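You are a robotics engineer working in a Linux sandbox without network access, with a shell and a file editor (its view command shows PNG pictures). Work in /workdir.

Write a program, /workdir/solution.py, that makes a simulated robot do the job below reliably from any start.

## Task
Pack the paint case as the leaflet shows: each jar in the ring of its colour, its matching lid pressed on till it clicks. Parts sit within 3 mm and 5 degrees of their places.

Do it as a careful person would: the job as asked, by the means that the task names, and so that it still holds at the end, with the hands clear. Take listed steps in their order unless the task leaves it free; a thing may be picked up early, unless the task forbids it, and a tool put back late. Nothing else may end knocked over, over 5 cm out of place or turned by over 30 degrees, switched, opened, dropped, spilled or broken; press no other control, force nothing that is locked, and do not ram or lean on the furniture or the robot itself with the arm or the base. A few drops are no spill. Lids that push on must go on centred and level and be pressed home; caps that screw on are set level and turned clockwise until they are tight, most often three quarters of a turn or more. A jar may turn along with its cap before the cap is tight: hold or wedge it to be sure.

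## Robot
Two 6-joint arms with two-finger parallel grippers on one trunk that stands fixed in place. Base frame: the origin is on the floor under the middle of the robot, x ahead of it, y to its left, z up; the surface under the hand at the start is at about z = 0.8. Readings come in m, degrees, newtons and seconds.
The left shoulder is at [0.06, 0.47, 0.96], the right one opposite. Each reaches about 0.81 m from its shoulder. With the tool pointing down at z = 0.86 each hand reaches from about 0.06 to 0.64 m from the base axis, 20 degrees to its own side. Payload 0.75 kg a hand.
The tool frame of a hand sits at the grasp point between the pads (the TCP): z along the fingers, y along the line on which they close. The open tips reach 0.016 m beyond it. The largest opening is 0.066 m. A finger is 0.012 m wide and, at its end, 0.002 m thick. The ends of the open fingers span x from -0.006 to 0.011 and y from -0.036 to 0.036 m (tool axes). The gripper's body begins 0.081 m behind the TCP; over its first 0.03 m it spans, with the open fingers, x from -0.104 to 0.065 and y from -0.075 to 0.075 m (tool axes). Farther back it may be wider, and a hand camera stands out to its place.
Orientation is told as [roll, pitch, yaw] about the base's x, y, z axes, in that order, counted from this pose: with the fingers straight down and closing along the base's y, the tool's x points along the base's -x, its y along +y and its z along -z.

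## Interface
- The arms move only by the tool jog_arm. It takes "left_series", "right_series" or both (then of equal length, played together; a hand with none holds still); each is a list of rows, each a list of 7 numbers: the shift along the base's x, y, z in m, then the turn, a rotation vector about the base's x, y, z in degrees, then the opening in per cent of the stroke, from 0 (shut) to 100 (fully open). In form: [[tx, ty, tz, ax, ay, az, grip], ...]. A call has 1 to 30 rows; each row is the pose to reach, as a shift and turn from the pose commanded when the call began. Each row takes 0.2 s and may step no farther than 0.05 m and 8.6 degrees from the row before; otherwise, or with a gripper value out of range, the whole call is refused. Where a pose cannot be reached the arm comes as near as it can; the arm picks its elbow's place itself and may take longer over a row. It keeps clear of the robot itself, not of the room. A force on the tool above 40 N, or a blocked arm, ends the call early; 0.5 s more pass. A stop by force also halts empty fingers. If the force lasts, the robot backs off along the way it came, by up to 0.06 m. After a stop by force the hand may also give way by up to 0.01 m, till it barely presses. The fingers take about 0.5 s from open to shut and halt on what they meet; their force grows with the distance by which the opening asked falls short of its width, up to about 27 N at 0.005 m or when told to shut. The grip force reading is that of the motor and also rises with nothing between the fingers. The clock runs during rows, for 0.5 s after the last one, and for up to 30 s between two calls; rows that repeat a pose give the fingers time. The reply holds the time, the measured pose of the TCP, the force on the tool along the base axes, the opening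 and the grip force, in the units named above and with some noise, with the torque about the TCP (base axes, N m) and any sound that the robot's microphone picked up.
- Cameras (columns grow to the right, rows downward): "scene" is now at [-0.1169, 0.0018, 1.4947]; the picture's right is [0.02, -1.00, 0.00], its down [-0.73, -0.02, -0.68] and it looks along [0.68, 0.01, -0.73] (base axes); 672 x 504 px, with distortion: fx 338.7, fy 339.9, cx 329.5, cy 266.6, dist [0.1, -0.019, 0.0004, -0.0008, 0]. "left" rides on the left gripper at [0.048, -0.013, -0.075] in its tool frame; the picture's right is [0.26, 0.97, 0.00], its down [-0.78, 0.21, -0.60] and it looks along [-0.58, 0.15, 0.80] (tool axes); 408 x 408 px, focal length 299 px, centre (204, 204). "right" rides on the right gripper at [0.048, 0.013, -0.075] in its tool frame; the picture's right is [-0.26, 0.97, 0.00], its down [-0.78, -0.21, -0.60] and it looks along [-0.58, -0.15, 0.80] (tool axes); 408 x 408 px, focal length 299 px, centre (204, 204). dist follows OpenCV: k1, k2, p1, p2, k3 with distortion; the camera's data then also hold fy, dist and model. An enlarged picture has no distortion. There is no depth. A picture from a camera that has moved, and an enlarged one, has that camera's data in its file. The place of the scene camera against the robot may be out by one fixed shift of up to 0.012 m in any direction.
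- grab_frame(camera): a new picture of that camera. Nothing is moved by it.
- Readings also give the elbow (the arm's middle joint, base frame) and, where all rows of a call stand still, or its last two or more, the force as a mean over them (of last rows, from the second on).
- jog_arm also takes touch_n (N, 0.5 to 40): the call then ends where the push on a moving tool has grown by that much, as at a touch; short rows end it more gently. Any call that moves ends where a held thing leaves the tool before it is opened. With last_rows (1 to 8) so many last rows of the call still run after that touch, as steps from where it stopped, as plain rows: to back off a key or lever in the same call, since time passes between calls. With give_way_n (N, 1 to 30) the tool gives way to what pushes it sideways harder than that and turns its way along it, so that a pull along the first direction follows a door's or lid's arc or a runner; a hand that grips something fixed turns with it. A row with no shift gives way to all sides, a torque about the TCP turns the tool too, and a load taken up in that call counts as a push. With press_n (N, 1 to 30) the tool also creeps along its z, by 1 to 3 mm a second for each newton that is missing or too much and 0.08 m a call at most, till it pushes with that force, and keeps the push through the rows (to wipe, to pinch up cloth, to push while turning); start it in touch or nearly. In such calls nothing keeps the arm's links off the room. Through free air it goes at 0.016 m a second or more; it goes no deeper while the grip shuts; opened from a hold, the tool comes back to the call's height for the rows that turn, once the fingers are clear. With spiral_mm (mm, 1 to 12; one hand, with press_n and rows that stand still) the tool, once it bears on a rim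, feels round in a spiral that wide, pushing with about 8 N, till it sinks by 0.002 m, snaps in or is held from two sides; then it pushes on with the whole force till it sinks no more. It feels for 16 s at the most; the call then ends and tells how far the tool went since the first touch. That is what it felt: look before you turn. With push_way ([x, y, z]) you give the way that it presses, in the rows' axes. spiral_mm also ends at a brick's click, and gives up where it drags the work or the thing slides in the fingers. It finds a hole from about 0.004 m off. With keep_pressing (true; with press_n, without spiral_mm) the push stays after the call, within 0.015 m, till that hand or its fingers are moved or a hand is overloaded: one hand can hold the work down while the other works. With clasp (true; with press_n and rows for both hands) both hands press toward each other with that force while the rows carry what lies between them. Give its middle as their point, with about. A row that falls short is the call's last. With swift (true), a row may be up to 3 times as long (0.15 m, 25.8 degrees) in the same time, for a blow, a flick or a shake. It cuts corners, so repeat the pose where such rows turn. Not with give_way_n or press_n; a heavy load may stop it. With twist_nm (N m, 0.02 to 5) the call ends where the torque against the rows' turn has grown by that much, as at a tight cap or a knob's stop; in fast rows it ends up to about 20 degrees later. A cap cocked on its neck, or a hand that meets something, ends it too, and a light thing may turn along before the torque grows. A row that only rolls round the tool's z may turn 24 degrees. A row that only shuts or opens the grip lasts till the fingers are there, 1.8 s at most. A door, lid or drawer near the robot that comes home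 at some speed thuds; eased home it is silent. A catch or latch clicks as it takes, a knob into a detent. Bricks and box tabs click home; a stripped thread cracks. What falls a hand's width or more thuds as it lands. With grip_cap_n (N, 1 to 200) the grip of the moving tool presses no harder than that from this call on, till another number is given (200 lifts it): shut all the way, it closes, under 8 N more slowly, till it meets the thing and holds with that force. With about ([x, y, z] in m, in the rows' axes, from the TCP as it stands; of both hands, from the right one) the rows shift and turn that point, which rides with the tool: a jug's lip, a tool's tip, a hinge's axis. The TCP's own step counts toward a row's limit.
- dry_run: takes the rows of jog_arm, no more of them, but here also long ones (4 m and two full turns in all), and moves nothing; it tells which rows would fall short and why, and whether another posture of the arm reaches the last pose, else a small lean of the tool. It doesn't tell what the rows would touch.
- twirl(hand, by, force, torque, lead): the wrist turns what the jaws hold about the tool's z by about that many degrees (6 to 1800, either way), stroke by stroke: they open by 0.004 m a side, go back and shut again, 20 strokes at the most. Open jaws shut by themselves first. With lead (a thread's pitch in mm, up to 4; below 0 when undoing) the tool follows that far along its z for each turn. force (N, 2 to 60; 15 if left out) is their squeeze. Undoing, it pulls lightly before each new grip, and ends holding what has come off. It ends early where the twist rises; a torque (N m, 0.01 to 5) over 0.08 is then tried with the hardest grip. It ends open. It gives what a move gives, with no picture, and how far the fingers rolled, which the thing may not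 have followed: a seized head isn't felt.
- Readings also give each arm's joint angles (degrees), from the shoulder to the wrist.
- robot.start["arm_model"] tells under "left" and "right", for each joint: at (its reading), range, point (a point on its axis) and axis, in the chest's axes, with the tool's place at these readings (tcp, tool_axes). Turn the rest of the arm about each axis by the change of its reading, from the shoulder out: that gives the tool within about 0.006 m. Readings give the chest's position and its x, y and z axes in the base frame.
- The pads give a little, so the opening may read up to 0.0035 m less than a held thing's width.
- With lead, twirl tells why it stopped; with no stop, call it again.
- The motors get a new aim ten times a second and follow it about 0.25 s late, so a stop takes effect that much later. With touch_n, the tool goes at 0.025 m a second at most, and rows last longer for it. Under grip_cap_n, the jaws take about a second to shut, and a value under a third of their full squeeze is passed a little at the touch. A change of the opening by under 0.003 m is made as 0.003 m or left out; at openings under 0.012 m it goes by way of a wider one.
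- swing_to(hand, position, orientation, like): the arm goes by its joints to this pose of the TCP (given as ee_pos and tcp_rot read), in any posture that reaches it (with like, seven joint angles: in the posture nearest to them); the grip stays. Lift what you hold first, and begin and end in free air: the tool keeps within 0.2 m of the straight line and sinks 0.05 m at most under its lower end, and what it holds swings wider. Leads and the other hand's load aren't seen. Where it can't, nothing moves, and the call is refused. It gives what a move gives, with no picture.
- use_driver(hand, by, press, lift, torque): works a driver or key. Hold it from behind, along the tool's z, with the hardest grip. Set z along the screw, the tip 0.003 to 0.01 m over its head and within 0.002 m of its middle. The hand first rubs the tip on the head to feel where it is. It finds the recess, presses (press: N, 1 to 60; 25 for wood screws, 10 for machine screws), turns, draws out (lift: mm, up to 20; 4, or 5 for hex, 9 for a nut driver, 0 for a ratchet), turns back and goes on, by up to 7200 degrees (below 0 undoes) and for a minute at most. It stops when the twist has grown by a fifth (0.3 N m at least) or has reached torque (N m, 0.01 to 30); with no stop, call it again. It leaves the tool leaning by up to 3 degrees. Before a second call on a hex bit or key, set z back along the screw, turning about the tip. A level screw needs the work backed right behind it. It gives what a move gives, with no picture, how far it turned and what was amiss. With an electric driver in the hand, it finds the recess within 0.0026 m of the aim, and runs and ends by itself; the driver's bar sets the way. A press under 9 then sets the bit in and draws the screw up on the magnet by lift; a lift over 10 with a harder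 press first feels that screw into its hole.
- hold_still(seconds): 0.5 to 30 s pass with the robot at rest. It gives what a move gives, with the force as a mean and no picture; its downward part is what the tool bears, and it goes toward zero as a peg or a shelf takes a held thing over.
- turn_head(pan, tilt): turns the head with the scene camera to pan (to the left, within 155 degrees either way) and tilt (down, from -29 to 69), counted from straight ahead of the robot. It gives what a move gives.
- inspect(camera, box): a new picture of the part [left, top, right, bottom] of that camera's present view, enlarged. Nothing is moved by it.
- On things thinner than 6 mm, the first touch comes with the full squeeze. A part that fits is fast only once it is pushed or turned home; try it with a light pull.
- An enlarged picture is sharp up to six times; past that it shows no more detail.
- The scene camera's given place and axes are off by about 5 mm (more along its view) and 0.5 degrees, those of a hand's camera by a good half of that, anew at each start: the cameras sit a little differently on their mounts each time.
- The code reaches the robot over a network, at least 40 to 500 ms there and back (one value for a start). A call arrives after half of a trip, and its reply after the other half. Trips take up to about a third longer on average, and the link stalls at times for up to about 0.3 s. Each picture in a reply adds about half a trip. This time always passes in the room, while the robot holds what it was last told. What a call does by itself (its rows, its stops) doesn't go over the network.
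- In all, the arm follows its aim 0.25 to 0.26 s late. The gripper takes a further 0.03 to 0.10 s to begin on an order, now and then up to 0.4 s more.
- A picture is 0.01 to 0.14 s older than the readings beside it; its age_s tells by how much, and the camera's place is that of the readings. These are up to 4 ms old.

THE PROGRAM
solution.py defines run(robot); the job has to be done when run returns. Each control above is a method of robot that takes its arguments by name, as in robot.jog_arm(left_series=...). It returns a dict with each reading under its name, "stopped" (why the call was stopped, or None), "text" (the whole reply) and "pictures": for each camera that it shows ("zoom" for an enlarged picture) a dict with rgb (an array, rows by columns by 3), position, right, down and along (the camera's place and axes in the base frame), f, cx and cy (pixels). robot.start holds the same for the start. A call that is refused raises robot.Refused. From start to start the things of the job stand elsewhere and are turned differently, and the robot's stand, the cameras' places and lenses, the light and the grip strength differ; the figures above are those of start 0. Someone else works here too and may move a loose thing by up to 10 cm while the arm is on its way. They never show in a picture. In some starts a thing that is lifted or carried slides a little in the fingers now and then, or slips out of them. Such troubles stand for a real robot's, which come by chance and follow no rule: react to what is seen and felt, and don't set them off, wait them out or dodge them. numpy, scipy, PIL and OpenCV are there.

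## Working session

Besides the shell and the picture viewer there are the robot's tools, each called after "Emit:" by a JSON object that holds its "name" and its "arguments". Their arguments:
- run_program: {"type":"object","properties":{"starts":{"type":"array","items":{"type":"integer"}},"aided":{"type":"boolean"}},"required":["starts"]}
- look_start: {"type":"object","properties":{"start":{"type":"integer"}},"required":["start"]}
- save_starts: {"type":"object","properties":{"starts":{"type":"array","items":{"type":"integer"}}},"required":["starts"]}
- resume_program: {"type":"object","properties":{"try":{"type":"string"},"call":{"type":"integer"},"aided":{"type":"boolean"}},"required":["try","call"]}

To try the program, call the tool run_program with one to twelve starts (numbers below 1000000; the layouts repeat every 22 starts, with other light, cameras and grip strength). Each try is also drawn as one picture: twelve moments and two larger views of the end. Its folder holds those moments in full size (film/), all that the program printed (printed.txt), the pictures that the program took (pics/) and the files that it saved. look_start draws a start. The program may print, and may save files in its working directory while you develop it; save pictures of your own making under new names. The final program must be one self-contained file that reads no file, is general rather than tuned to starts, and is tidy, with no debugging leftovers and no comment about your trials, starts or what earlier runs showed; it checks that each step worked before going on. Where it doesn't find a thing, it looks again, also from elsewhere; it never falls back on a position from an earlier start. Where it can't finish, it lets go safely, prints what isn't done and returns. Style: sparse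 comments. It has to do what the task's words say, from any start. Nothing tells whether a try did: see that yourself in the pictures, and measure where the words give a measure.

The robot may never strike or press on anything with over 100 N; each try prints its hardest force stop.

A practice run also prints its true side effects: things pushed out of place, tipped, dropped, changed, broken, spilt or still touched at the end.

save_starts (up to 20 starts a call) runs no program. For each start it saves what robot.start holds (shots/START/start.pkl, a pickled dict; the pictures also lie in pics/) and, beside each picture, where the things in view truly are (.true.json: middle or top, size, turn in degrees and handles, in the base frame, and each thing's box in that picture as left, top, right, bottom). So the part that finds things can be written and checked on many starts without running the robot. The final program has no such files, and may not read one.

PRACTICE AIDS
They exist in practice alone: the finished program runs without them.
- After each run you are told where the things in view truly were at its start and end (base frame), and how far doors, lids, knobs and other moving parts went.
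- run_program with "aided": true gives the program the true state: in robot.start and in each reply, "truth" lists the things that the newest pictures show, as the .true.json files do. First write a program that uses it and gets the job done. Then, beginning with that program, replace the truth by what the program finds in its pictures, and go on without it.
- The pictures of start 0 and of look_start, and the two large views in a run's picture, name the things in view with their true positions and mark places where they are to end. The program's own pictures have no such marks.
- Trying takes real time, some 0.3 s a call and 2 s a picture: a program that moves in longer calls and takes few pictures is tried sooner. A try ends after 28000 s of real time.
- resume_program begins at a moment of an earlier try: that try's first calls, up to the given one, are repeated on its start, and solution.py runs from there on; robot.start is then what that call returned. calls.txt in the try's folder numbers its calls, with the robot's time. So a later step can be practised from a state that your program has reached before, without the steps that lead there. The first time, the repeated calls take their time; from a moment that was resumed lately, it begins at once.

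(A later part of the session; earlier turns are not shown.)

```bash
cd /workdir; cat src/j_job*
```

```text
# ---------------------------------------------------------------- the job

STEPS = [['pale divider'], ['dark divider'], ['muller'], ['bottle'], ['cup'], ['soap'],
         [c + ' jar' for c in RINGS], [c + ' lid' for c in RINGS]]
LID_SEAT = 37
# Heights above its place at which a part can catch on the way down, in mm.
CATCHES = {'pale divider': [RIM - FLOOR], 'dark divider': [40, RIM - FLOOR, 20], 'tool': [40],
           'jar': [INSERT - FLOOR], 'lid': [46 - LID_SEAT]}


class Lost(Trouble):
    """A thing is not where it was believed to be."""


class Aim:
    """Where to try next to get a thing in, given where it has caught so far."""
    GRID = np.mgrid[-16:17, -16:17].reshape(2, -1).T * .25 * MM

    def __init__(self, place, play):
        self.place, self.play, self.drift = place, play, np.zeros(2)
        away = np.hypot(*self.GRID.T) / MM
        self.odds = np.exp(-away ** 2) + .15 * np.exp(-(away / 2.5) ** 2)

    def at(self, height):
        return shifted(self.place(), np.r_[self.GRID[self.odds.argmax()] - self.drift, height])

    def missed(self, B):
        miss = (B - self.place())[:2, 3]
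        self.drift = np.clip(self.drift + .3 * (miss - self.GRID[self.odds.argmax()]), -MM, MM)
        self.odds = self.odds * (1 - .8 * np.exp(-((self.GRID - miss) ** 2).sum(1) / self.play ** 2))


class Packer(Cell):
    def __init__(self, robot):
        super().__init__(robot)
        self.route, self.origin, self.outlook, self.leeway = None, None, 0, 1.9 * MM
        self.mishaps = Trouble, robot.Refused, ValueError, IndexError, cv2.error

    def jar_of(self, thing):
        return [self.things[thing.name.replace('lid', 'jar')]] if thing.kind == 'lid' else []

    def mate(self, thing):
        """The part in the case that a thing has to fit onto, if any."""
        mates = [self.things['pale divider']] if thing.name == 'dark divider' else self.jar_of(thing)
        return [t for t in mates if t.holder is self.case]

    def goal(self, thing):
        """Where a thing belongs. It goes by its mate, once that stands in the case."""
        word = thing.name.split()[0]
        xy = (CROSSING, 0) if thing.kind == 'divider' else BAYS.get(word) or RINGS[word]
        place = np.r_[xy, FLOOR + LID_SEAT * (thing.kind == 'lid')] * MM
        for mate in self.mate(thing):
            off = carry(mate.value, UP * mate.shape.hi[2] * .9)[:2] - place[:2]
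            share, most = (1, 1.2 * MM) if thing.kind == 'lid' else (.7, .6 * MM)
            place[:2] += np.clip(share * off, -most, most)
        return self.case.pose @ pose(rz(np.pi / 2 * (word == 'dark')), place)

    def misfit(self, thing):
        """How far a thing is from its place: sideways, upward and in angle."""
        E = inv(self.goal(thing)) @ thing.pose
        shift = carry(E, thing.shape.middle) - thing.shape.middle
        yaw = wrap(heading(E[:, 0]) * thing.turns) / max(thing.turns, 1)
        return np.hypot(*shift[:2]), shift[2], np.hypot(tilt(E), yaw)

    def placed(self, thing):
        if not thing.known or thing.holder in self.arms:
            return False
        aside, above, askew = self.misfit(thing)
        if thing.kind == 'lid':
            return aside < 3 * MM and above < 6 * MM and askew < 9 * DEG
        return (aside < (self.leeway if thing.kind == 'tool' else 2.6 * MM)
                and above < (3 if thing.kind == 'divider' else 5) * MM and askew < 4.5 * DEG)

    def done(self, thing):
        if thing.kind == 'lid':
            return thing.fast and thing.known and self.misfit(thing)[0] < 8 * MM
        return thing.fast or self.placed(thing)

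    def snap(self, lid, clicked):
        for thing in [lid] + self.jar_of(lid):
            thing.fast = clicked

    # ------------------------------------------------------------ looking

    def begin(self):
        for arm in self.arms:
            self.calibrate(self.picture([self.robot.start['pictures'][arm.name]], arm))
            self.park(arm)
        for tilt_down in (50, 56, 44):
            self.aim_head(0, tilt_down)
            self.survey()
            if self.find_case():
                break
        else:
            raise Trouble('the case was not found')
        self.balance(self.map)
        self.draw_map(self.map.shots)
        self.outset = self.map.thumbnail()
        self.take_stock(anew=False)
        for arm in self.arms:
            self.get_bearings(arm)
        for thing in self.things.values():
            if thing.grips and (not thing.known or self.doubtful(thing)):
                self.attempt(self.seek, thing)

    def aim_head(self, pan, tilt_down):
        self.robot.turn_head(pan=pan, tilt=tilt_down)
        self.overview = self.robot.grab_frame(camera='scene')['pictures']['scene']
        self.head.reset(camera_pose(self.overview), spread(8 * MM, .4 * DEG))

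    def get_bearings(self, arm):
        """Learns the errors of an arm from views of the case."""
        sightings = 0
        for yaw in (15, 65, 40, -10, 90):
            point = carry(self.case.pose, np.array([-40 + 20 * arm.side, 0, INSERT]) * MM)
            pic = self.view(arm, point, arm.side * yaw * DEG)
            sightings += bool(self.observe(pic, self.case)[0])
            if sightings == 2:
                self.balance(pic)
                return self.park(arm)
        raise Trouble(f'the {arm.name} camera does not show the case')

    def lose(self, thing):
        """Forgets where a thing is; if it was near its place, it may well be in it."""
        near = gap(thing.pose, self.goal(thing))[0] < .08
        thing.forget()
        thing.hints = [self.goal(thing)] * int(near)

    def doubtful(self, thing):
        return not thing.checked and (not thing.upright or thing.last is not None)

    def seek(self, thing):
        """Looks for a thing with the hands' cameras: where it seems to be, where it was, and along the table."""
        if thing.known:
            thing.hints, thing.holder, thing.known = [thing.pose] + thing.hints, None, False
        stray, spots = self.straying(thing), []
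        along = [self.case.pose @ pose(None, (u, v, 0)) for u in (-.27, .25, -.42, .38, 0) for v in (-.06, .07)]
        likely = [B[:2, 3] for B in thing.hints] + ([] if thing.last is None else [thing.last])
        for xy in likely + [B[:2, 3] for B in sorted(along, key=stray)]:
            if all(np.linalg.norm(xy - other) > 50 * MM for other in spots):
                spots.append(xy)
        for xy in spots[:1] + spots:
            arm = self.arms[int(xy[1] < 0)]
            self.park(self.other(arm))
            self.outlook = (self.outlook + 50) % 110
            if self.search(self.view(arm, np.r_[xy, TABLE + .02], arm.side * (self.outlook - 30) * DEG), thing):
                return
        thing.refuted += [B[:2, 3] for B in thing.hints[:1]]
        raise Lost(f'the {thing.name} was not found')

    def look(self, arm, thing, scene=True):
        """Checks the case and a thing in or over it, with the hand's camera and from above."""
        things = [self.case] + [mate for mate in self.mate(thing) if thing.holder is arm] + [thing]
        self.case.loosen([.2 * MM, .2 * MM, 0], [0, 0, .05 * DEG])
        if thing.holder is arm:
            thing.fade(1, self.slip(thing) * .1 ** 2)
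        verdicts = [self.observe(self.hand_picture(arm), *things)]
        if scene or not all(verdicts[0]):
            verdicts.append(self.observe(self.scene_picture(thing.pose[:3, 3], .11), *things))
        if not any(v[0] for v in verdicts):
            raise Lost('the case is not where it was')
        if not any(v[-1] for v in verdicts):
            if thing.holder is not arm:
                self.lose(thing)
            raise Lost(f'the {thing.name} is not to be seen')

    # ------------------------------------------------------------ taking

    def plan(self, thing):
        terrain = self.terrain(thing, *self.jar_of(thing))
        stops = [(self.goal(thing), 0)]
        route = Route(self.arms, thing, stops, terrain)
        held = thing.holder in self.arms
        if thing.kind != 'divider' and (route.next_stop(thing.holder) if held else route.start())[0] > RELAY + 1:
            if not held:
                self.survey()
            spots = self.spare_spots(thing, terrain, tilt(thing.pose) > 40 * DEG)
            route = Route(self.arms, thing, stops + spots, terrain)
        return route

    def spare_spots(self, thing, terrain, lying):
        """Poses on free wood in which a thing can be set down for a while, each with its cost."""
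        reach = thing.shape.hi[0] + (12 if lying else 8) * MM
        u, v = np.mgrid[-.5:.51:.02, -.135:.1:.015].reshape(2, -1)
        outside = (abs(u) > .17 + reach) | (abs(v) > .085 + reach)
        rim = reach * np.array([rz(a)[0] for a in np.arange(12) * np.pi / 6])
        free = [(self.roughness(X[:2], reach + 6 * MM) + 2 * (terrain.far[terrain.cell(X + rim)] > 0).mean(), X[:2])
                for X in carry(self.case.pose, np.c_[u, v, 0 * u][outside])
                if not terrain.wide[terrain.cell(X + rim)].any()]
        spots = []
        for rough, xy in sorted(free, key=lambda f: f[0]):
            if rough < 1 and all(np.linalg.norm(xy - other) > 45 * MM for _, other in spots):
                spots.append((rough, xy))
        turns = [rz(heading(self.case.pose[:, 0]) + k * np.pi / 6) for k in range(3 if thing.turns else 1)]
        turns += [rz(k * np.pi / 4) @ rx(np.pi / 2) for k in range(8 * lying)]
        return [(resting(thing.shape, R, xy, TABLE), RELAY + rough) for rough, xy in spots[:30] for R in turns]

    def sight_for_grasp(self, arm, thing, number):
        """Sees a thing with the hand's camera and gives the tool's pose for a grasp of it."""
        pic = self.hand_picture(arm)
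        near = [t for t in self.known(thing) if t.grips and not t.holder and gap(t.pose, thing.pose)[0] < .075]
        thing.fade(1, self.slip(thing) * .2 ** 2)
        if not self.observe(pic, thing, *near)[0]:
            thing.shunned.append(arm.pose)
            thing.forget(refuted=not thing.checked)
            raise Lost(f'the {thing.name} is not where it was')
        if thing.upright:
            pivot = pose(None, thing.shape.middle * (1.8 if thing.kind == 'divider' else 1))
            thing.value = thing.value @ pivot @ pose(aligning(UP, thing.pose[2, :3])) @ inv(pivot)
        costs, tools = rate(arm, thing, thing.pose, TAKE, self.terrain(thing, *self.jar_of(thing)))
        turns = np.array([gap(T, arm.pose)[1] for T in tools[number]])
        spin = np.argmin(costs[number] + 3 * turns)
        if costs[number, spin] > NEVER or turns[spin] > 45 * DEG:
            raise Trouble(f'the {thing.name} has to be taken in another way')
        return tools[number, spin]

    def fetch(self, thing):
        self.route = self.plan(thing)
        cost, arm, number = self.route.start()
        grasp = thing.grips[number]
        note(self, 'fetch', thing, arm, cost, grasp)
        if cost > 2 * CROWDED and not thing.checked:
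            return self.seek(thing)
        if cost > BLOCKED:
            thing.forget(refuted=True)
            raise Lost(f'the {thing.name} is out of reach')
        self.park(self.other(arm))
        costs, tools = rate(arm, thing, thing.pose, TAKE, self.route.terrain)
        arm.grip = min(grasp.width + 2 * TAKE, OPEN)
        self.hover(arm, backed(tools[number, costs[number].argmin()], 60 * MM))
        arm.straight(backed(self.sight_for_grasp(arm, thing, number), 28 * MM))
        T = self.sight_for_grasp(arm, thing, number)
        for short in (18, 6):
            arm.straight(backed(T, short * MM), 5 * MM)
        arm.straight(T, 2 * MM, free=False)
        note(self, 'grasp', thing, arm, T)
        if (T - arm.pose)[:3, 3] @ T[:3, 2] > 5.5 * MM and len(thing.bumps) < 4:
            thing.bumps.append(carry(arm.pose, hand_points(arm.width)[:16]))
            thing.loosen(2 * MM, 3 * DEG)
            raise Trouble(f'something is in the way of the fingers at the {thing.name}')
        if not arm.grips(grasp.width):
            empty = arm.width < arm.grip + 1.5 * MM
            arm.squeeze(grasp.width + 2 * TAKE)
            thing.shunned.append(T)
            if empty:
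                thing.forget(refuted=True)
                raise Lost(f'the fingers found no {thing.name}')
            thing.loosen(3 * MM, 5 * DEG)
            raise Trouble(f'the fingers did not close well on the {thing.name}')
        self.origin = T @ inv(grasp.tool)
        overhung = not thing.holder and self.route.terrain.far[self.route.terrain.cell(T[:3, 3])] > TABLE + .098
        self.take(arm, thing, self.origin)
        arm.straight(raised(backed(arm.pose, 30 * MM), 15 * MM) if overhung else raised(arm.pose, 45 * MM), 5 * MM)
        self.check_hold(arm)
        thing.bumps = []
        thing.fade(1, self.slip(thing) * .3 ** 2)
        self.observe(self.hand_picture(arm), thing)

    def take(self, arm, thing, B):
        thing.put(B, spread(1 * MM, 1.2 * DEG), arm)
        thing.fast, thing.home = False, B if thing.home is None else thing.home
        arm.load, arm.hold, arm.tries = thing, arm.width, 0
        arm.anchor(arm.slack)

    def hand_over(self, giver):
        """Passes a divider to the other hand, which takes it by its faces."""
        thing, taker = giver.load, self.other(giver)
        for first in (True, False):
            B, tool = self.route.meeting(giver, taker)
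            note(self, 'meeting', thing, giver, B, tool)
            self.travel(giver, B @ inv(thing.value))
            self.check_hold(giver)
            if not first or self.check_notch(giver):
                break
        taker.grip = PASSING
        self.travel(taker, backed(thing.pose @ tool, 60 * MM))
        try:
            for short in (30, 15, 0):
                if not self.observe(self.hand_picture(taker), thing)[0]:
                    raise Trouble(f'the {taker.name} camera does not show the {thing.name}')
                taker.straight(backed(thing.pose @ tool, short * MM), 5 * MM)
            if not taker.grips(2 * thing.shape.hi[1]):
                raise Trouble(f'the {taker.name} hand has missed the {thing.name}')
            giver.load = None
            self.take(taker, thing, taker.pose @ inv(tool))
        finally:
            thing.shunned += [taker.pose] * (not taker.load)
            empty = giver if taker.load else taker
            empty.squeeze(empty.width + 3 * TAKE)
            empty.anchor(empty.slack)
            empty.straight(backed(empty.pose, 60 * MM), 6 * MM)
            self.park(empty)
        self.check_hold(taker)
        thing.fade(1, self.slip(thing) * .3 ** 2)
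        self.observe(self.hand_picture(taker), thing)

    def check_notch(self, arm):
        """Tells if the held divider's notch is where it is believed to be; if not, puts the belief right."""
        thing, lead = arm.load, 0
        for pic in self.hand_picture(arm), self.scene_picture(carry(thing.pose, thing.shape.middle), .09):
            thing.fade(1, self.slip(thing) * .3 ** 2)
< truncated lines 304-309 >
...  if lead < 0:
            thing.put(overturned(thing.shape, thing.pose), spread(1 * MM, 1.2 * DEG), arm)
        return lead >= 0

    def check_hold(self, arm):
        thing = arm.load
        if arm.width < max(arm.hold - 6 * MM, arm.grip + 1.5 * MM):
            arm.load = None
            self.lose(thing)
            raise Lost(f'the {thing.name} has slipped from the fingers')

    # ------------------------------------------------------------ putting

    def deliver(self, arm):
        thing = arm.load
        cost, stop, spin = self.route.next_stop(arm)
        if cost > NEVER or stop == 0 and cost > RELAY + 2:
            self.route = self.plan(thing)
            cost, stop, spin = self.route.next_stop(arm)
        note(self, 'deliver', thing, arm, cost, stop)
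        arm.tries += 1
        if cost > self.route.by_hand:
            self.hand_over(arm)
        elif cost > NEVER or arm.tries > 3 and thing.kind != 'divider':
            self.put_aside(arm)
            raise Trouble(f'the {thing.name} has to be taken in another way')
        elif stop == 0:
            self.insert(arm, lambda: self.goal(thing) @ spin)
        else:
            self.set_down(arm, self.route.stops[stop][0] @ spin)

    def carry_to(self, arm, B, step=2.5 * MM, free=False):
        """Moves the held thing straight to a pose; returns how far above that it stays."""
        arm.straight(B @ inv(arm.load.value), step, free)
        self.check_hold(arm)
        return arm.load.pose[2, 3] - B[2, 3]

    def arrive(self, arm, B):
        arm.follow(arm.run_up(B @ inv(arm.load.value), -UP, 8 * MM))
        self.check_hold(arm)

    def set_down(self, arm, B, doubt=BOARD + 4 * MM):
        thing = arm.load
        self.travel(arm, raised(B, doubt + 18 * MM) @ inv(thing.value))
        self.check_hold(arm)
        self.observe(self.hand_picture(arm), self.case, thing)
        self.observe(self.scene_picture(thing.pose[:3, 3], .11), thing)
        self.arrive(arm, raised(B, doubt + 3 * MM))
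        self.sink(arm, lambda: B, doubt)
        self.release(arm, None)
        if not self.observe(self.hand_picture(arm), thing)[0]:
            thing.forget()
            thing.hints = [B]
            raise Lost(f'the {thing.name} has not stayed where it was set down')

    def put_aside(self, arm):
        """Sets the held thing down on free wood or where it came from, even if it hangs lower than it seems to."""
        thing, terrain = arm.load, self.terrain()
        stops = [(self.origin, RELAY + 1)] + self.spare_spots(thing, terrain, True)
        cost, stop, spin = best_stop(arm, stops, terrain)
        for doubt in (12, 45, 90):
            if arm.load and cost < NEVER:
                self.attempt(self.set_down, arm, stops[stop][0] @ spin, doubt * MM)

    def insert(self, arm, place):
        thing = arm.load
        aim = Aim(place, (.9 if thing.kind == 'divider' else 1.3) * MM)
        catches = np.array(CATCHES.get(thing.name) or CATCHES[thing.kind]) * MM
        self.travel(arm, aim.at(catches[0] + 14 * MM) @ inv(thing.value))
        self.check_hold(arm)
        self.look(arm, thing)
        arm.clicked = False
        for attempt in range(12):
            self.arrive(arm, aim.at(catches[0] + 4 * MM))
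            if thing.kind == 'divider' or attempt % 2 == 0:
                self.look(arm, thing)
            if self.enter(arm, aim, catches):
                break
            self.carry_to(arm, raised(thing.pose, catches[0] + 6 * MM - self.misfit(thing)[1]), 4 * MM)
        else:
            thing.shunned.append(arm.pose)
            raise Trouble(f'the {thing.name} does not go in')
        if thing.kind == 'lid':
            self.press(arm, 3, lambda: self.misfit(thing)[1])
        elif thing.kind == 'tool':
            self.centre(arm, place)
        else:
            self.sink(arm, place)
        self.release(arm, self.case)
        if thing.kind == 'lid':
            thing.put(raised(place(), 1.5 * MM), spread([.7 * MM, .7 * MM, 1.5 * MM], 2 * DEG), self.case)
            self.snap(thing, arm.clicked)
        elif thing.kind == 'tool':
            B = thing.pose
            standing = pose(aligning(B[:3, 2], UP) @ B[:3, :3], np.r_[B[:2, 3], place()[2, 3]])
            thing.put(standing, spread([1.3 * MM, 1.3 * MM, .3 * MM], [.3 * DEG, .3 * DEG, 1.5 * DEG]), self.case)
        self.look(arm, thing, scene=False)
        note(self, 'placed', thing, arm)

    def enter(self, arm, aim, catches):
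        """Lowers the held thing gently past each edge on which it can catch; tells if it got by them all."""
        thing = arm.load
        self.arrive(arm, aim.at(catches[0] + 3 * MM))
        note(self, 'ready', thing, arm)
        for number, catch in enumerate(catches):
            # The dark divider's last catch is the notch; a miss there says nothing about the grooves.
            aim, tries = (copy.copy(aim), 6) if number == 2 else (aim, 1)
            for again in range(tries):
                if again or self.misfit(thing)[1] > catch + 7 * MM:
                    self.carry_to(arm, aim.at(catch + 3 * MM), free=True)
                stuck = self.carry_to(arm, aim.at(catch - 3.5 * MM)) > 2 * MM
                note(self, 'peck', thing, arm, catch, stuck)
                if not stuck or arm.clicked:
                    break
                aim.missed(thing.pose)
            else:
                return False
            if thing.kind == 'divider' and catch < 30 * MM:
                thing.fade(1, self.slip(thing) * .2 ** 2)
                self.look(arm, thing)
                ends = carry(thing.pose, np.outer([-1, 1], [thing.shape.hi[0], 0, 0]))[:, 2]
                note(self, 'ends', thing, arm, ends - aim.at(catch)[2, 3])
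                if ends.max() > aim.at(catch)[2, 3] - 1 * MM:
                    return False
        return True

    def sink(self, arm, place, doubt=4 * MM):
        """Lowers the held thing until it stands on ground that is no more than doubt above its place."""
        thing = arm.load
        target = height = thing.pose[2, 3] - place()[2, 3]
        while True:
            target = max(target - 14 * MM, doubt - MM) if target > doubt + MM else target - 3 * MM
            lag, before = self.carry_to(arm, raised(place(), target)), height
            height = target + lag
            borne = lag > 1.2 * MM and (height < 1.5 * MM or before - height < .8 * MM)
            if height < doubt and borne or height < -5 * MM:
                break
            if lag > 10 * MM:
                raise Trouble(f'the {thing.name} is caught on the way down')
            if thing.kind == 'tool' and height > doubt + 3 * MM and before - height > 3 * MM:
                arm.anchor(arm.slack)
                target = height
        note(self, 'sunk', thing, arm)

    def centre(self, arm, place):
        """Sets a tool down until it stands in the middle of its compartment."""
        thing, drift = arm.load, np.zeros(3)
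        for tolerance in np.array([1, 1.1, 1.2, 1.4, 1.6, np.inf]) * MM:
            self.sink(arm, lambda: shifted(place(), -drift))
            drift[:2] += .4 * (thing.pose - place())[:2, 3]
            thing.fade(1, self.slip(thing) * .3 ** 2)
            self.observe(self.hand_picture(arm), thing)
            note(self, 'foot', thing, arm)
            if np.hypot(*(thing.pose - place())[:2, 3]) < tolerance:
                return
            for height in (5, 4):
                self.carry_to(arm, shifted(raised(place(), height * MM), -drift), free=True)

    def press(self, arm, most, above):
        """Pushes a lid straight down, harder and harder until it clicks, and eases off again."""
        start, lead, relaxed = arm.pose, np.zeros(6), arm.give(1)
        for force in range(3, most + 1, 4):
            if arm.clicked or above() < -3.5 * MM:
                break
            upright = arm.solve(raised(start, arm.pose[2, 3] - start[2, 3]))[0]
            lead += .6 * (upright - arm.q)
            aim = upright + lead + arm.give(force)
            reply = arm.jog([(arm.aim + aim) / 2, aim])
            note(self, 'press', arm.load, arm, force, above(), start, reply)
            if reply['stopped']:
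                return
        aim = arm.q + relaxed
        arm.jog([arm.aim + (aim - arm.aim) * k / 3 for k in (1, 2, 3)])
        arm.slack = relaxed

    def press_home(self, lid):
        """Presses a lid that lies on its jar with the shut fingertips."""
        top = carry(lid.pose, UP * lid.shape.hi[2])
        turns = [pointing(yaw, lean) for yaw in np.arange(24) * np.pi / 12 for lean in np.arange(5) * 11 * DEG]
        tools = np.array([pose(R, top - R @ FINGERTIP) for R in turns])
        terrain = self.terrain(lid, *self.jar_of(lid))
        costs = np.array([ease(arm, tools, 0, terrain, TABLE) for arm in self.arms]) + reluctance(lid, tools)
        a, k = np.unravel_index(costs.argmin(), costs.shape)
        arm, R = self.arms[a], turns[k]
        self.park(self.other(arm))
        arm.grip = 0
        self.hover(arm, raised(tools[k], 25 * MM))
        self.look(arm, lid)
        T = pose(R, carry(lid.pose, UP * lid.shape.hi[2]) - R @ FINGERTIP)
        for _ in range(2):
            arm.follow(arm.run_up(raised(T, 5 * MM), -UP, 8 * MM))
        arm.clicked = False
        arm.straight(raised(T, -1 * MM), 2 * MM, free=False)
        self.press(arm, 39, lambda: arm.pose[2, 3] - T[2, 3] + 4 * MM)
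        arm.straight(raised(arm.pose, 30 * MM), 6 * MM)
        self.snap(lid, arm.clicked)
        lid.loosen(1 * MM, 2 * DEG)
        self.look(arm, lid)
        note(self, 'pressed', lid, arm)
        if not lid.fast:
            lid.shunned.append(T)
            raise Trouble(f'the {lid.name} has not clicked')

    def release(self, arm, holder):
        thing = arm.load
        thing.put(thing.pose, spread(1 * MM, 1.5 * DEG), holder)
        arm.load, thing.checked = None, True
        arm.squeeze(arm.width + 2 * LET_GO + 1.5 * MM)
        arm.anchor(arm.slack)
        arm.straight(raised(backed(arm.pose, 20 * MM), 30 * MM), 6 * MM)

    # ------------------------------------------------------------ the whole

    def attempt(self, step, *arguments):
        """Takes a step. If it goes wrong, gets the hands clear, looks at the table if need be, and gives False."""
        try:
            step(*arguments)
            return True
        except self.mishaps as trouble:
            print(trouble)
            lost = isinstance(trouble, Lost)
        for arm in self.arms:
            try:
                if arm.pose[2, 3] < TABLE + .12:
                    arm.anchor(0 * arm.slack)
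                    arm.straight(raised(arm.pose, 50 * MM), 6 * MM)
                if arm.load:
                    self.check_hold(arm)
            except self.mishaps:
                lost = True
        try:
            if lost:
                self.take_stock()
        except self.mishaps as trouble:
            print(trouble)
        return False

    def advance(self, thing):
        if not self.case.known:
            self.take_stock()
        elif thing.holder in self.arms:
            self.deliver(thing.holder)
        elif not thing.known or self.doubtful(thing):
            self.seek(thing)
        elif self.placed(thing):
            self.press_home(thing)
        else:
            self.fetch(thing)

    def pack(self, thing):
        troubles = 0
        for _ in range(40):
            if self.done(thing) or troubles > 11:
                break
            troubles += (not self.attempt(self.advance, thing)) * (1 if thing.known else 3)
        if thing.holder in self.arms:
            self.attempt(self.put_aside, thing.holder)

    def easiest(self, things):
        """Of things that may go in any order: one with room around it, far places first."""
        def rank(thing):
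            if not thing.known:
                return 2, 0
            route = Route(self.arms, thing, [(self.goal(thing), 0)], self.terrain(thing, *self.jar_of(thing)))
            picks = min(rate(arm, thing, thing.pose, TAKE, route.terrain)[0].min() for arm in self.arms)
            return int(picks > CROWDED or tilt(thing.pose) > 40 * DEG), -route.held.min()
        return min(things, key=rank) if len(things) > 1 else things[0]

    def pack_all(self):
        for step in STEPS:
            things = [self.things[name] for name in step]
            things = [t for t in things if all(self.done(jar) for jar in self.jar_of(t))]
            while things := [t for t in things if not self.done(t)]:
                thing = self.easiest(things)
                self.pack(thing)
                things.remove(thing)
                if thing.kind == 'divider':
                    thing.fast = self.done(thing)
                if thing.holder in self.arms or thing.kind == 'divider' and not thing.fast:
                    return
            if step == ['soap']:
                self.attempt(self.review)
                for thing in self.things.values():
                    if thing.kind == 'tool' and thing.holder is self.case:
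                        self.pack(thing)
                self.leeway = 2.7 * MM

    def review(self):
        """Looks over all that is in the case, from above and with a hand's camera."""
        for arm in self.arms:
            self.park(arm)
        packed = [t for t in self.known() if t.holder is self.case and (t.kind == 'lid' or not t.fast)]
        for thing in packed:
            thing.loosen([.6 * MM, .6 * MM, .3 * MM], [.4 * DEG, .4 * DEG, .6 * DEG])
        self.case.loosen([1 * MM, 1 * MM, 0], [0, 0, .3 * DEG])
        verdicts = [self.observe(self.scene_picture(raised(self.case.pose, .03)[:3, 3], .19), self.case, *packed)]
        for arm, u in zip(self.arms, (-62, CROSSING)):
            point = carry(self.case.pose, np.array([u, 0, RIM]) * MM)
            if any(gap(t.pose, pose(None, point))[0] < .08 for t in packed):
                verdicts.append(self.observe(self.view(arm, point, arm.side * 30 * DEG), self.case, *packed))
                self.park(arm)
        for thing, *seen in list(zip([self.case] + packed, *verdicts))[1:]:
            note(self, 'review', thing, self.arms[0])
            if False in seen and True not in seen:
                self.lose(thing)

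    def undone(self):
        return [name for step in STEPS for name in step if not self.done(self.things[name])]

    def work(self):
        self.begin()
        for _ in range(3):
            self.pack_all()
            if any(arm.load for arm in self.arms):
                break
            self.attempt(self.review)
            if not self.undone():
                break


def run(robot):
    packer = Packer(robot)
    for step in [packer.work] + [functools.partial(packer.park, arm) for arm in packer.arms]:
        try:
            step()
        except packer.mishaps as trouble:
            print(trouble)
    print('Not done: ' + ', '.join(packer.undone()) if packer.undone() else 'The case is packed.')
```

```bash
cd /workdir; cat src/i_cell*
```

```text
# ---------------------------------------------------------------- looking and moving

def grasps(*rows):
    return [Grasp(*row, lean, pose()) for row in rows for lean in LEANS]


def edgewise_grasps():
    """Ways to take a fallen divider across its width, with the jaws in its plane or somewhat askew."""
    rolls = [(0, 3.4, 3.6), (0, -1, 3), (16, -2.2, 3.4), (-16, -2.2, 3.4)]
    return [Grasp(along, height, 40, penalty + abs(along) / 100, lean, pose(rx((side + roll) * DEG), UP * 20 * MM))
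            for side in (-90, 90) for roll, height, penalty in rolls for along in (-22, 22, 45) for lean in LEANS[:9]]


def overturned(shape, B):
    middle = pose(None, shape.middle)
    return B @ middle @ pose(rx(np.pi)) @ inv(middle)


def rest_doubt(T, shift):
    """How well the pose of a thing is known that has been seen resting, upright or not."""
    lean = (1.5 if tilt(T) < 5 * DEG else 9) * DEG
    A = adjoint(pose(T[:3, :3].T))
    return A @ spread([shift, shift, 4 * MM], [lean, lean, 5 * DEG]) @ A.T


class Cell:
    """The robot and what it knows of the table."""

    def __init__(self, robot):
        self.robot, self.belief = robot, Belief()
        self.arms = [Arm(robot, name, self.belief) for name in ('left', 'right')]
        self.head = Part(self.belief, np.eye(4), spread(8 * MM, .4 * DEG))
        self.gains = {camera: np.ones(3) for camera in [None] + self.arms}
        self.overview, self.map, self.outset, self.things = None, None, None, {}
        self.case = self.add('case', case_shape())
        self.add('mill', mill_shape())
        self.add('rack', rack_shape())
        self.add('muller', muller_shape(), 0, grasps((0, 59, 28.4, 0), (0, 38, 22, 1.5), (0, 6.5, 45.2, 2)))
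        self.add('bottle', bottle_shape(), 0, grasps((0, 76, 21.6, 0), (0, 40, 42.6, 1)))
        self.add('soap', soap_shape(), 4, grasps((0, 48, 42, 0), (0, 32, 42, .5)))
        self.add('cup', cup_shape(), 0, grasps((0, 48, 45.6, 0), (0, 32, 45, .5)))
        for name, length, *look in (('dark divider', 141, 'walnut', 'walnut', False),
                                    ('pale divider', 125, 'birch', 'lit birch', True)):
            self.add(name, divider_shape(length, *look), 2,
                     grasps((37.5 - length / 2, 28, 6, 0), (-18, 28, 6, .4), (25, 28, 6, .8)) + edgewise_grasps())
        colours = sorted(RINGS, key=lambda c: c in ('white', 'black'))
        for colour in colours:
            self.add(colour + ' jar', jar_shape(colour), 0, grasps((0, 27, 36, 0), (0, 31, 36, .3), (0, 13, 36, .6)))
        for colour in colours:
            self.add(colour + ' lid', lid_shape(colour), 0, grasps((0, 6.5, 38, 0), (0, 8, 38, .2), (0, 9.5, 38, .6)))

    def add(self, name, *details):
        self.things[name] = Thing(self.belief, name, *details)
        return self.things[name]

    def other(self, arm):
        return self.arms[arm is self.arms[0]]

    def known(self, but=None):
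        return [t for t in self.things.values() if t.known and t is not but]

    def terrain(self, *but):
        standing = [t for t in self.things.values() if t.holder not in self.arms and t not in but]
        clouds = [carry(B, t.shape.cloud) for t in standing for B in ([t.pose] if t.known else t.hints[:1])]
        return Terrain(clouds + [X for t in but for X in t.bumps])

    def eye(self, pic):
        return pic.arm.mount.after(pic.arm.frame()) if pic.arm else self.head.after(self.belief.origin())

    def picture(self, shots, arm=None):
        return Picture(shots, self.gains[arm], arm)

    def balance(self, pic):
        """Sets a camera's colour balance by the case's grey insert and its white ring."""
        T = inv(self.eye(pic)[0]) @ self.case.pose
        uv, paint, _ = self.sight(pic, self.case, T).skin(T, 9999)
        if (paint == PAINT['grey']).sum() > 40:
            gains = [colour / np.median(sample(pic.rgb, uv[paint == PAINT[name]]), 0)
                     for name, colour in NEUTRALS.items() if (paint == PAINT[name]).sum() > 8]
            self.gains[pic.arm] *= gains[0][1] * np.mean([gain / gain[1] for gain in gains], 0)

    def hand_picture(self, arm):
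        arm.flex.loosen(.2 * MM, .03 * DEG)
        return self.picture([self.robot.grab_frame(camera=arm.name)['pictures'][arm.name]], arm)

    def pixel(self, X):
        """Where points lie in the scene camera's whole, distorted picture."""
        view, X = self.overview, carry(inv(self.head.value), np.atleast_2d(X))
        K = np.array([[view['f'], 0, view['cx']], [0, view.get('fy', view['f']), view['cy']], [0, 0, 1]])
        return cv2.projectPoints(X, np.zeros(3), np.zeros(3), K, np.array(view.get('dist', [0.0] * 5)))[0][:, 0]

    def zoom(self, uv):
        size = np.array(self.overview['rgb'].shape[1::-1])
        half = size / 2 * np.clip((np.ptp(uv, axis=0) / size).max(), 1 / 6, 1)
        middle = np.clip((uv.min(0) + uv.max(0)) / 2, half, size - half)
        return self.robot.inspect(camera='scene', box=np.r_[middle - half, middle + half].tolist())['pictures']['zoom']

    def scene_picture(self, point, reach):
        around = reach * np.array([[.7, 0, 0], [-.7, 0, 0], [0, 1, 0], [0, -1, 0]])
        return self.picture([self.zoom(self.pixel(point + around))])

    def hands(self, pic):
        return [screen for arm in self.arms for screen in arm.screens(arm is pic.arm)]

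    def sight(self, pic, thing, T):
        back = inv(self.eye(pic)[0])
        screens = [(shape, back @ S, slack) for shape, S, slack in self.hands(pic)]
        centre = carry(T, thing.shape.middle)
        for other in self.known(thing):
            S = back @ other.pose
            X = carry(S, other.shape.middle)
            aside = np.linalg.norm(X - centre * np.clip(X @ centre / (centre @ centre), 0, 1))
            if aside < thing.shape.radius + other.shape.radius:
                near = other is self.case or other.holder is thing or thing.holder is other.holder is self.case
                screens.append((other.shape, S, .3 * MM if near else -.7 * MM))
        return Sight(pic, thing.shape, back[:3, 2], screens)

    def observe(self, pic, *things):
        """Refines things in a picture. For each: True if it is there, False if not, None if it is out of sight."""
        verdicts = []
        for thing in things:
            if pic.arm and thing.holder is pic.arm:
                self.check_swing(pic, thing)
            T, H, S = self.belief.relate(self.eye(pic), thing.frame())
            sight = self.sight(pic, thing, T)
            edges = sight.outline(T)[0]
            if len(edges) < 22 or edges[:, 11].sum() < 8:
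                verdicts.append(None)
                continue
            d, info, share = sight.locate(T, S)
            odd = d @ np.linalg.solve(S, d) > 20
            held_down = thing.holder is self.case and (thing.fast or any(arm.load for arm in self.arms))
            if (share < .68 or odd) and not held_down:
                slip = self.slip(thing)
                slender = thing.kind == 'divider' and share < .6 and not (thing.holder and thing.holder is pic.arm)
                wide = sight.locate(T, S + slip, asides=np.array([-17, -8, 8, 17] * slender) * MM)
                if wide[2] > share + (-.03 if odd else .12) and sight.painted(T @ twist(wide[0])) > .3:
                    thing.fade(1, slip)
                    S, (d, info, share) = S + slip, wide
            familiar = (thing.checked or thing is self.case) and d @ np.linalg.solve(S, d) < 5
            least = .46 if thing.name == 'pale divider' and not thing.holder else .3  # it has the table's colour
            there = (share > (.5 if familiar else .7)
                     or share > least and sight.painted(T @ twist(d), shaded=thing.holder in self.arms) > .28)
            if there:
                blur, depth = .12 * MM / thing.shape.radius, np.r_[inv(T)[:3, 3], 0, 0, 0]
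                self.belief.learn(H, S, d, info, spread(.12 * MM, blur) + 3 * blur ** 2 * np.outer(depth, depth))
            trace(self, pic, thing, sight, T, d, S, share, there)
            verdicts.append(there)
        return verdicts

    def check_swing(self, pic, thing):
        """Notices if a held thing has swung far round between the fingers."""
        held, pinch, found = thing.value, pose(None, PINCH), []
        for angle in np.r_[0, np.arange(-100, 101, 20)] * DEG:
            thing.value = pinch @ pose(ry(angle)) @ inv(pinch) @ held
            found.append(self.judge(pic, thing, thing.pose))
            if found[0][0] > .5 * found[0][1]:
                break
        thing.value = held
        merit, most, B = max(found, key=lambda f: f[0])
        note(self, 'swing', thing, pic.arm, found)
        if merit > max(found[0][0] + .15, .55 * most):
            thing.value = inv(pic.arm.pose) @ B
            thing.fade(0, self.slip(thing) * .5 ** 2)

    def slip(self, thing):
        """How far a thing may have been shifted unnoticed and still be recognised."""
        if thing.holder in self.arms:
            A = adjoint(inv(thing.value) @ pose(None, PINCH))
            return A @ spread(np.array([3, .5, 4]) * MM, np.array([2, 9, 2]) * DEG) @ A.T
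        if thing.kind == 'divider' and thing.upright:
            return spread(4 * MM, np.array([.5, 1.5, 6]) * DEG)
        return spread(4 * MM, 6 * DEG) if thing.grips else spread([5 * MM, 5 * MM, 0], [0, 0, 1.5 * DEG])

    def taken(self, pic, but, *more):
        """At half size, the parts of a picture that show known things, and more shapes at their poses."""
        mask, back = np.zeros(pic.coarse.shape[:2], np.uint8), inv(self.eye(pic)[0])
        for shape, B in [(t.shape, t.pose) for t in self.known(but) if t.grips] + list(more):
            X = carry(back @ B, shape.cloud)
            if X[:, 2].min() > .02:
                cv2.fillConvexPoly(mask, cv2.convexHull((pic.project(X) / 2).astype(np.int32)), 1)
        return mask > 0

    def barren(self, thing):
        """At half size, the parts of the map where a thing that has been moved cannot be: nothing has changed there."""
        if thing.home is None:
            return np.zeros(self.map.coarse.shape[:2], bool)
        return self.map.unchanged(*self.outset) & ~self.taken(self.map, thing, (thing.shape, thing.home))

    def search(self, pic, thing):
        """Looks for a thing all over a picture. What a hand's camera finds is checked in the view from above."""
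        case, stray = self.case.pose, self.straying(thing)
        near, far = (-.14, .15) if thing.last is None else (-.21, .22)
        u, v = np.mgrid[-.63:.64:.07, near:far if thing.grips else .3:.07].reshape(2, -1)
        taken = self.taken(pic, thing) | (False if pic.arm else self.barren(thing))
        search = Search(pic, self.eye(pic)[0], thing.shape, taken, stray, self.ground)
        poses = search.candidates(carry(case, np.c_[u, v, 0 * u])[:, :2], *postures(thing, heading(case[:, 0])))
        found, poses = [], poses + thing.hints
        poses += [overturned(thing.shape, B) for B in poses if tilt(B) > 55 * DEG]
        for B in poses:
            merit, _, B = self.judge(pic, thing, B)
            if pic.arm and merit > .2:
                second, weight, _ = self.judge(self.map, thing, B)
                merit = (merit + second) / (1 + weight)
            found.append((merit - .03 * tilt(B) ** .5 - .3 * self.clashes(thing, B) - stray(B), B))
        found.sort(key=lambda f: -f[0])
        trace_search(self, thing, found, pic)
        if not pic.arm:
            thing.hints = [B for merit, B in found[:4] if merit > .2]
        for merit, B in found[:1]:
            if merit > (.42 if thing.grips else .25):
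                thing.put(B, rest_doubt(B, 3 * MM), self.case if self.in_case(B[:2, 3]) else None)
                if not self.observe(pic, thing)[0]:
                    thing.holder, thing.known = None, False
                elif pic.arm:
                    self.observe(self.map, thing)
                thing.checked = bool(pic.arm)
        return thing.known

    def judge(self, pic, thing, B):
        """The merit of a pose for a thing in a picture, the most that its view allows, and that pose refined."""
        eye, shape = self.eye(pic)[0], thing.shape
        T = inv(eye) @ B
        sight = self.sight(pic, thing, T)
        if len(sight.outline(T)[0]) < 22:
            return 0, 0, B
        held = thing.holder in self.arms
        d, _, share = sight.locate(T, self.slip(thing) if held else rest_doubt(B, (3 if pic.arm else 2) * MM), np.inf)
        T = T @ twist(d)
        shown = len(sight.outline(T, 9999)[0]) / max(len(Sight(pic, shape, UP).outline(T, 9999)[0]), 1)
        most = pic.holds(pic.project(carry(T, shape.cloud))).mean() ** .5 * shown ** .35
        merit = most * share * sight.painted(T, held) ** .5 * (1 - .5 * shape.round * sight.spilt(T))
        if thing.name == 'cup' and tilt(eye @ T) > 40 * DEG and not held:
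            merit *= 1 - .4 * sight.reversed(T)
        return merit, most, eye @ T

    def in_case(self, xy):
        return (abs(carry(inv(self.case.pose), np.r_[xy, TABLE])[:2]) < self.case.shape.hi[:2]).all()

    def ground(self, xy):
        if not self.in_case(xy):
            return TABLE + BOARD / 2
        return TABLE + (INSERT if carry(inv(self.case.pose), np.r_[xy, TABLE])[0] < 28 * MM else FLOOR) * MM

    def straying(self, thing):
        """How unlikely a place is for a thing: it is expected where it was, or else near its like."""
        like = [t.pose[:2, 3] for t in self.known(thing) if t.kind == thing.kind and not t.holder]
        near = [thing.last] if thing.last is not None else like if thing.grips else []
        reach = .06 if thing.kind == 'divider' else .15
        barren, back = self.barren(thing).astype(np.float32), inv(self.head.value)

        def stray(B):
            xy = B[:2, 3]
            away = min((ramp(np.linalg.norm(xy - other), reach, 3 * reach) for other in near), default=0)
            away += ramp(np.linalg.norm(xy - self.case.pose[:2, 3]), .58, .72)
            refuted = sum(np.linalg.norm(xy - other) < max(15 * MM, thing.shape.hi[0] / 2) for other in thing.refuted)
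            away += ramp(sample(barren, self.map.project(carry(back @ B, thing.shape.cloud[::8])) / 2).mean(), .3, .8)
            if thing.kind == 'divider':  # seen edge-on, it is like any strip
                away += ramp(abs(unit(carry(inv(B), self.head.value[:3, 3]))[1]), .35, .1) * (tilt(B) > 15 * DEG)
            return .2 * away + .08 * min(refuted, 2) + self.in_case(xy) * (.3 if thing.home is None else .08)
        return stray

    def clashes(self, thing, B):
        X = carry(B, thing.shape.middle)
        return any((abs(carry(inv(t.pose), X) - t.shape.middle) < (t.shape.hi - t.shape.lo) / 2 - 3 * MM).all()
                   for t in self.known(thing) if t is not self.case)

    def survey(self):
        """Takes the whole table in one sharp picture, the map."""
        for arm in self.arms:
            self.park(arm)
        width = self.overview['rgb'].shape[1]
        far, near = self.pixel([(.78, 0, TABLE + .05), (.2, 0, TABLE)])[:, 1]
        us, vs = np.linspace(18, width - 18, 5), np.linspace(far, near, 3)
        self.draw_map([self.zoom(np.array([[us[i] - 4, vs[k] - 4], [us[i + 1] + 4, vs[k + 1] + 4]]))
                       for i in range(4) for k in range(2)])

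    def draw_map(self, shots):
        self.map = None  # two maps at once would take too much memory
        self.map = self.picture(shots)

    def find_case(self):
        self.case.loosen([1 * MM, 1 * MM, 0], [0, 0, .3 * DEG])
        if not (self.case.known and self.observe(self.map, self.case)[0]):
            rough = find_rings(self.map, self.eye(self.map)[0])
            self.case.put(rough, spread([8 * MM, 8 * MM, .3 * MM], [.001, .001, .03]))
            self.case.known = bool(self.observe(self.map, self.case)[0])
        return self.case.known

    def take_stock(self, anew=True):
        """Checks the known things in the map and looks for the others."""
        if anew:
            self.survey()
        if not self.find_case():
            raise Trouble('the case is not to be seen')
        for thing in self.known(self.case):
            if not thing.holder and self.observe(self.map, thing)[0] is False:
                thing.forget()
        for thing in 2 * list(self.things.values()):
            if not thing.known:
                self.search(self.map, thing)

    def calibrate(self, pic):
        """Finds where a hand's camera sits from the open fingers in its picture."""
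        arm = pic.arm
        T, H, S = self.belief.relate(self.eye(pic), arm.frame())
        sight = Sight(pic, finger_shape(arm.width), self.eye(pic)[0][2, :3])
        d, info, share = sight.locate(T, S, np.inf)
        if share > .4:
            self.belief.learn(H, S, d, info, spread(.3 * MM, .1 * DEG))

    def travel(self, arm, T):
        """Takes the hand over everything to a pose."""
        A, terrain = arm.pose, self.terrain()
        P = hand_points(max(arm.width, arm.grip))
        if arm.load:
            P = np.vstack([P, carry(arm.load.value, arm.load.shape.cloud[::3])])
        for rise in np.arange(0, .2, .015):
            z = min(A[2, 3], T[2, 3]) + rise
            A2, T2 = raised(A, max(z - A[2, 3], 0)), raised(T, max(z - T[2, 3], 0))
            qa, qb = arm.solve(A2)[0], arm.solve(T2)[0]
            n = int(np.ceil(max(gap(A2, T2)[0] / .028, abs(qb - qa).max() / (6 * DEG)))) + 2
            s = np.arange(1, n + 1) / n
            across = [qa + (qb - qa) * k for k in s - .1 * np.sin(2 * np.pi * s)]
            X = np.array([carry(arm.at(q), P) for q in [qa] + across])
            if terrain.shortfall(X) < -14 * MM:
                break
        up = arm.line(A, A2, .02) if A2[2, 3] > A[2, 3] else []
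        down = arm.line(T2, T, .015) if T2[2, 3] > T[2, 3] else []
        arm.follow(up + across + down)

    def hover(self, arm, T):
        """Takes the empty hand to a pose, or as far above it as is safe."""
        short = self.terrain().shortfall(carry(T, hand_points(arm.grip)))
        self.travel(arm, raised(T, max(short + 10 * MM, 0)))

    def view(self, arm, point, yaw):
        """A picture of a point by a hand's camera, if possible with the hand turned to yaw."""
        yaws = np.arange(-180, 180, 15) * DEG
        sight = carry(arm.mount.value, UP * .27)
        turns = [pointing(a, lean * DEG) for lean in (0, 12, 24) for a in yaws]
        T = np.array([pose(R, point - R @ sight) for R in turns])
        if not arm.load:
            arm.grip = OPEN
        self.hover(arm, T[np.argmin(strain(arm, T) + np.tile(wrap(yaws - yaw) ** 2, 3))])
        return self.hand_picture(arm)

    def roughness(self, xy, radius):
        """How little a spot looked like bare, level wood in the last picture of the table, from 0 to 1."""
        offsets = np.mgrid[-1:1:21j, -1:1:21j].reshape(2, -1).T
        P = xy + offsets[np.hypot(*offsets.T) <= 1] * radius
        uv = self.map.project(carry(inv(self.head.value), np.c_[P, np.full(len(P), TABLE + BOARD / 2)]))
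        hsv = self.map.colour(uv)
        dark, bright = np.percentile(hsv[:, 2], [3, 97])
        return max(ramp(dark / (bright + 1e-6), .82, .62), ramp(likeness(hsv, PAINT['wood']).mean(), .9, .7))

    def park(self, arm):
        home = pose(pointing(0), (.3, -.5 * arm.side, 1.12))
        if gap(arm.pose, home)[0] > .05:
            self.travel(arm, home)
```

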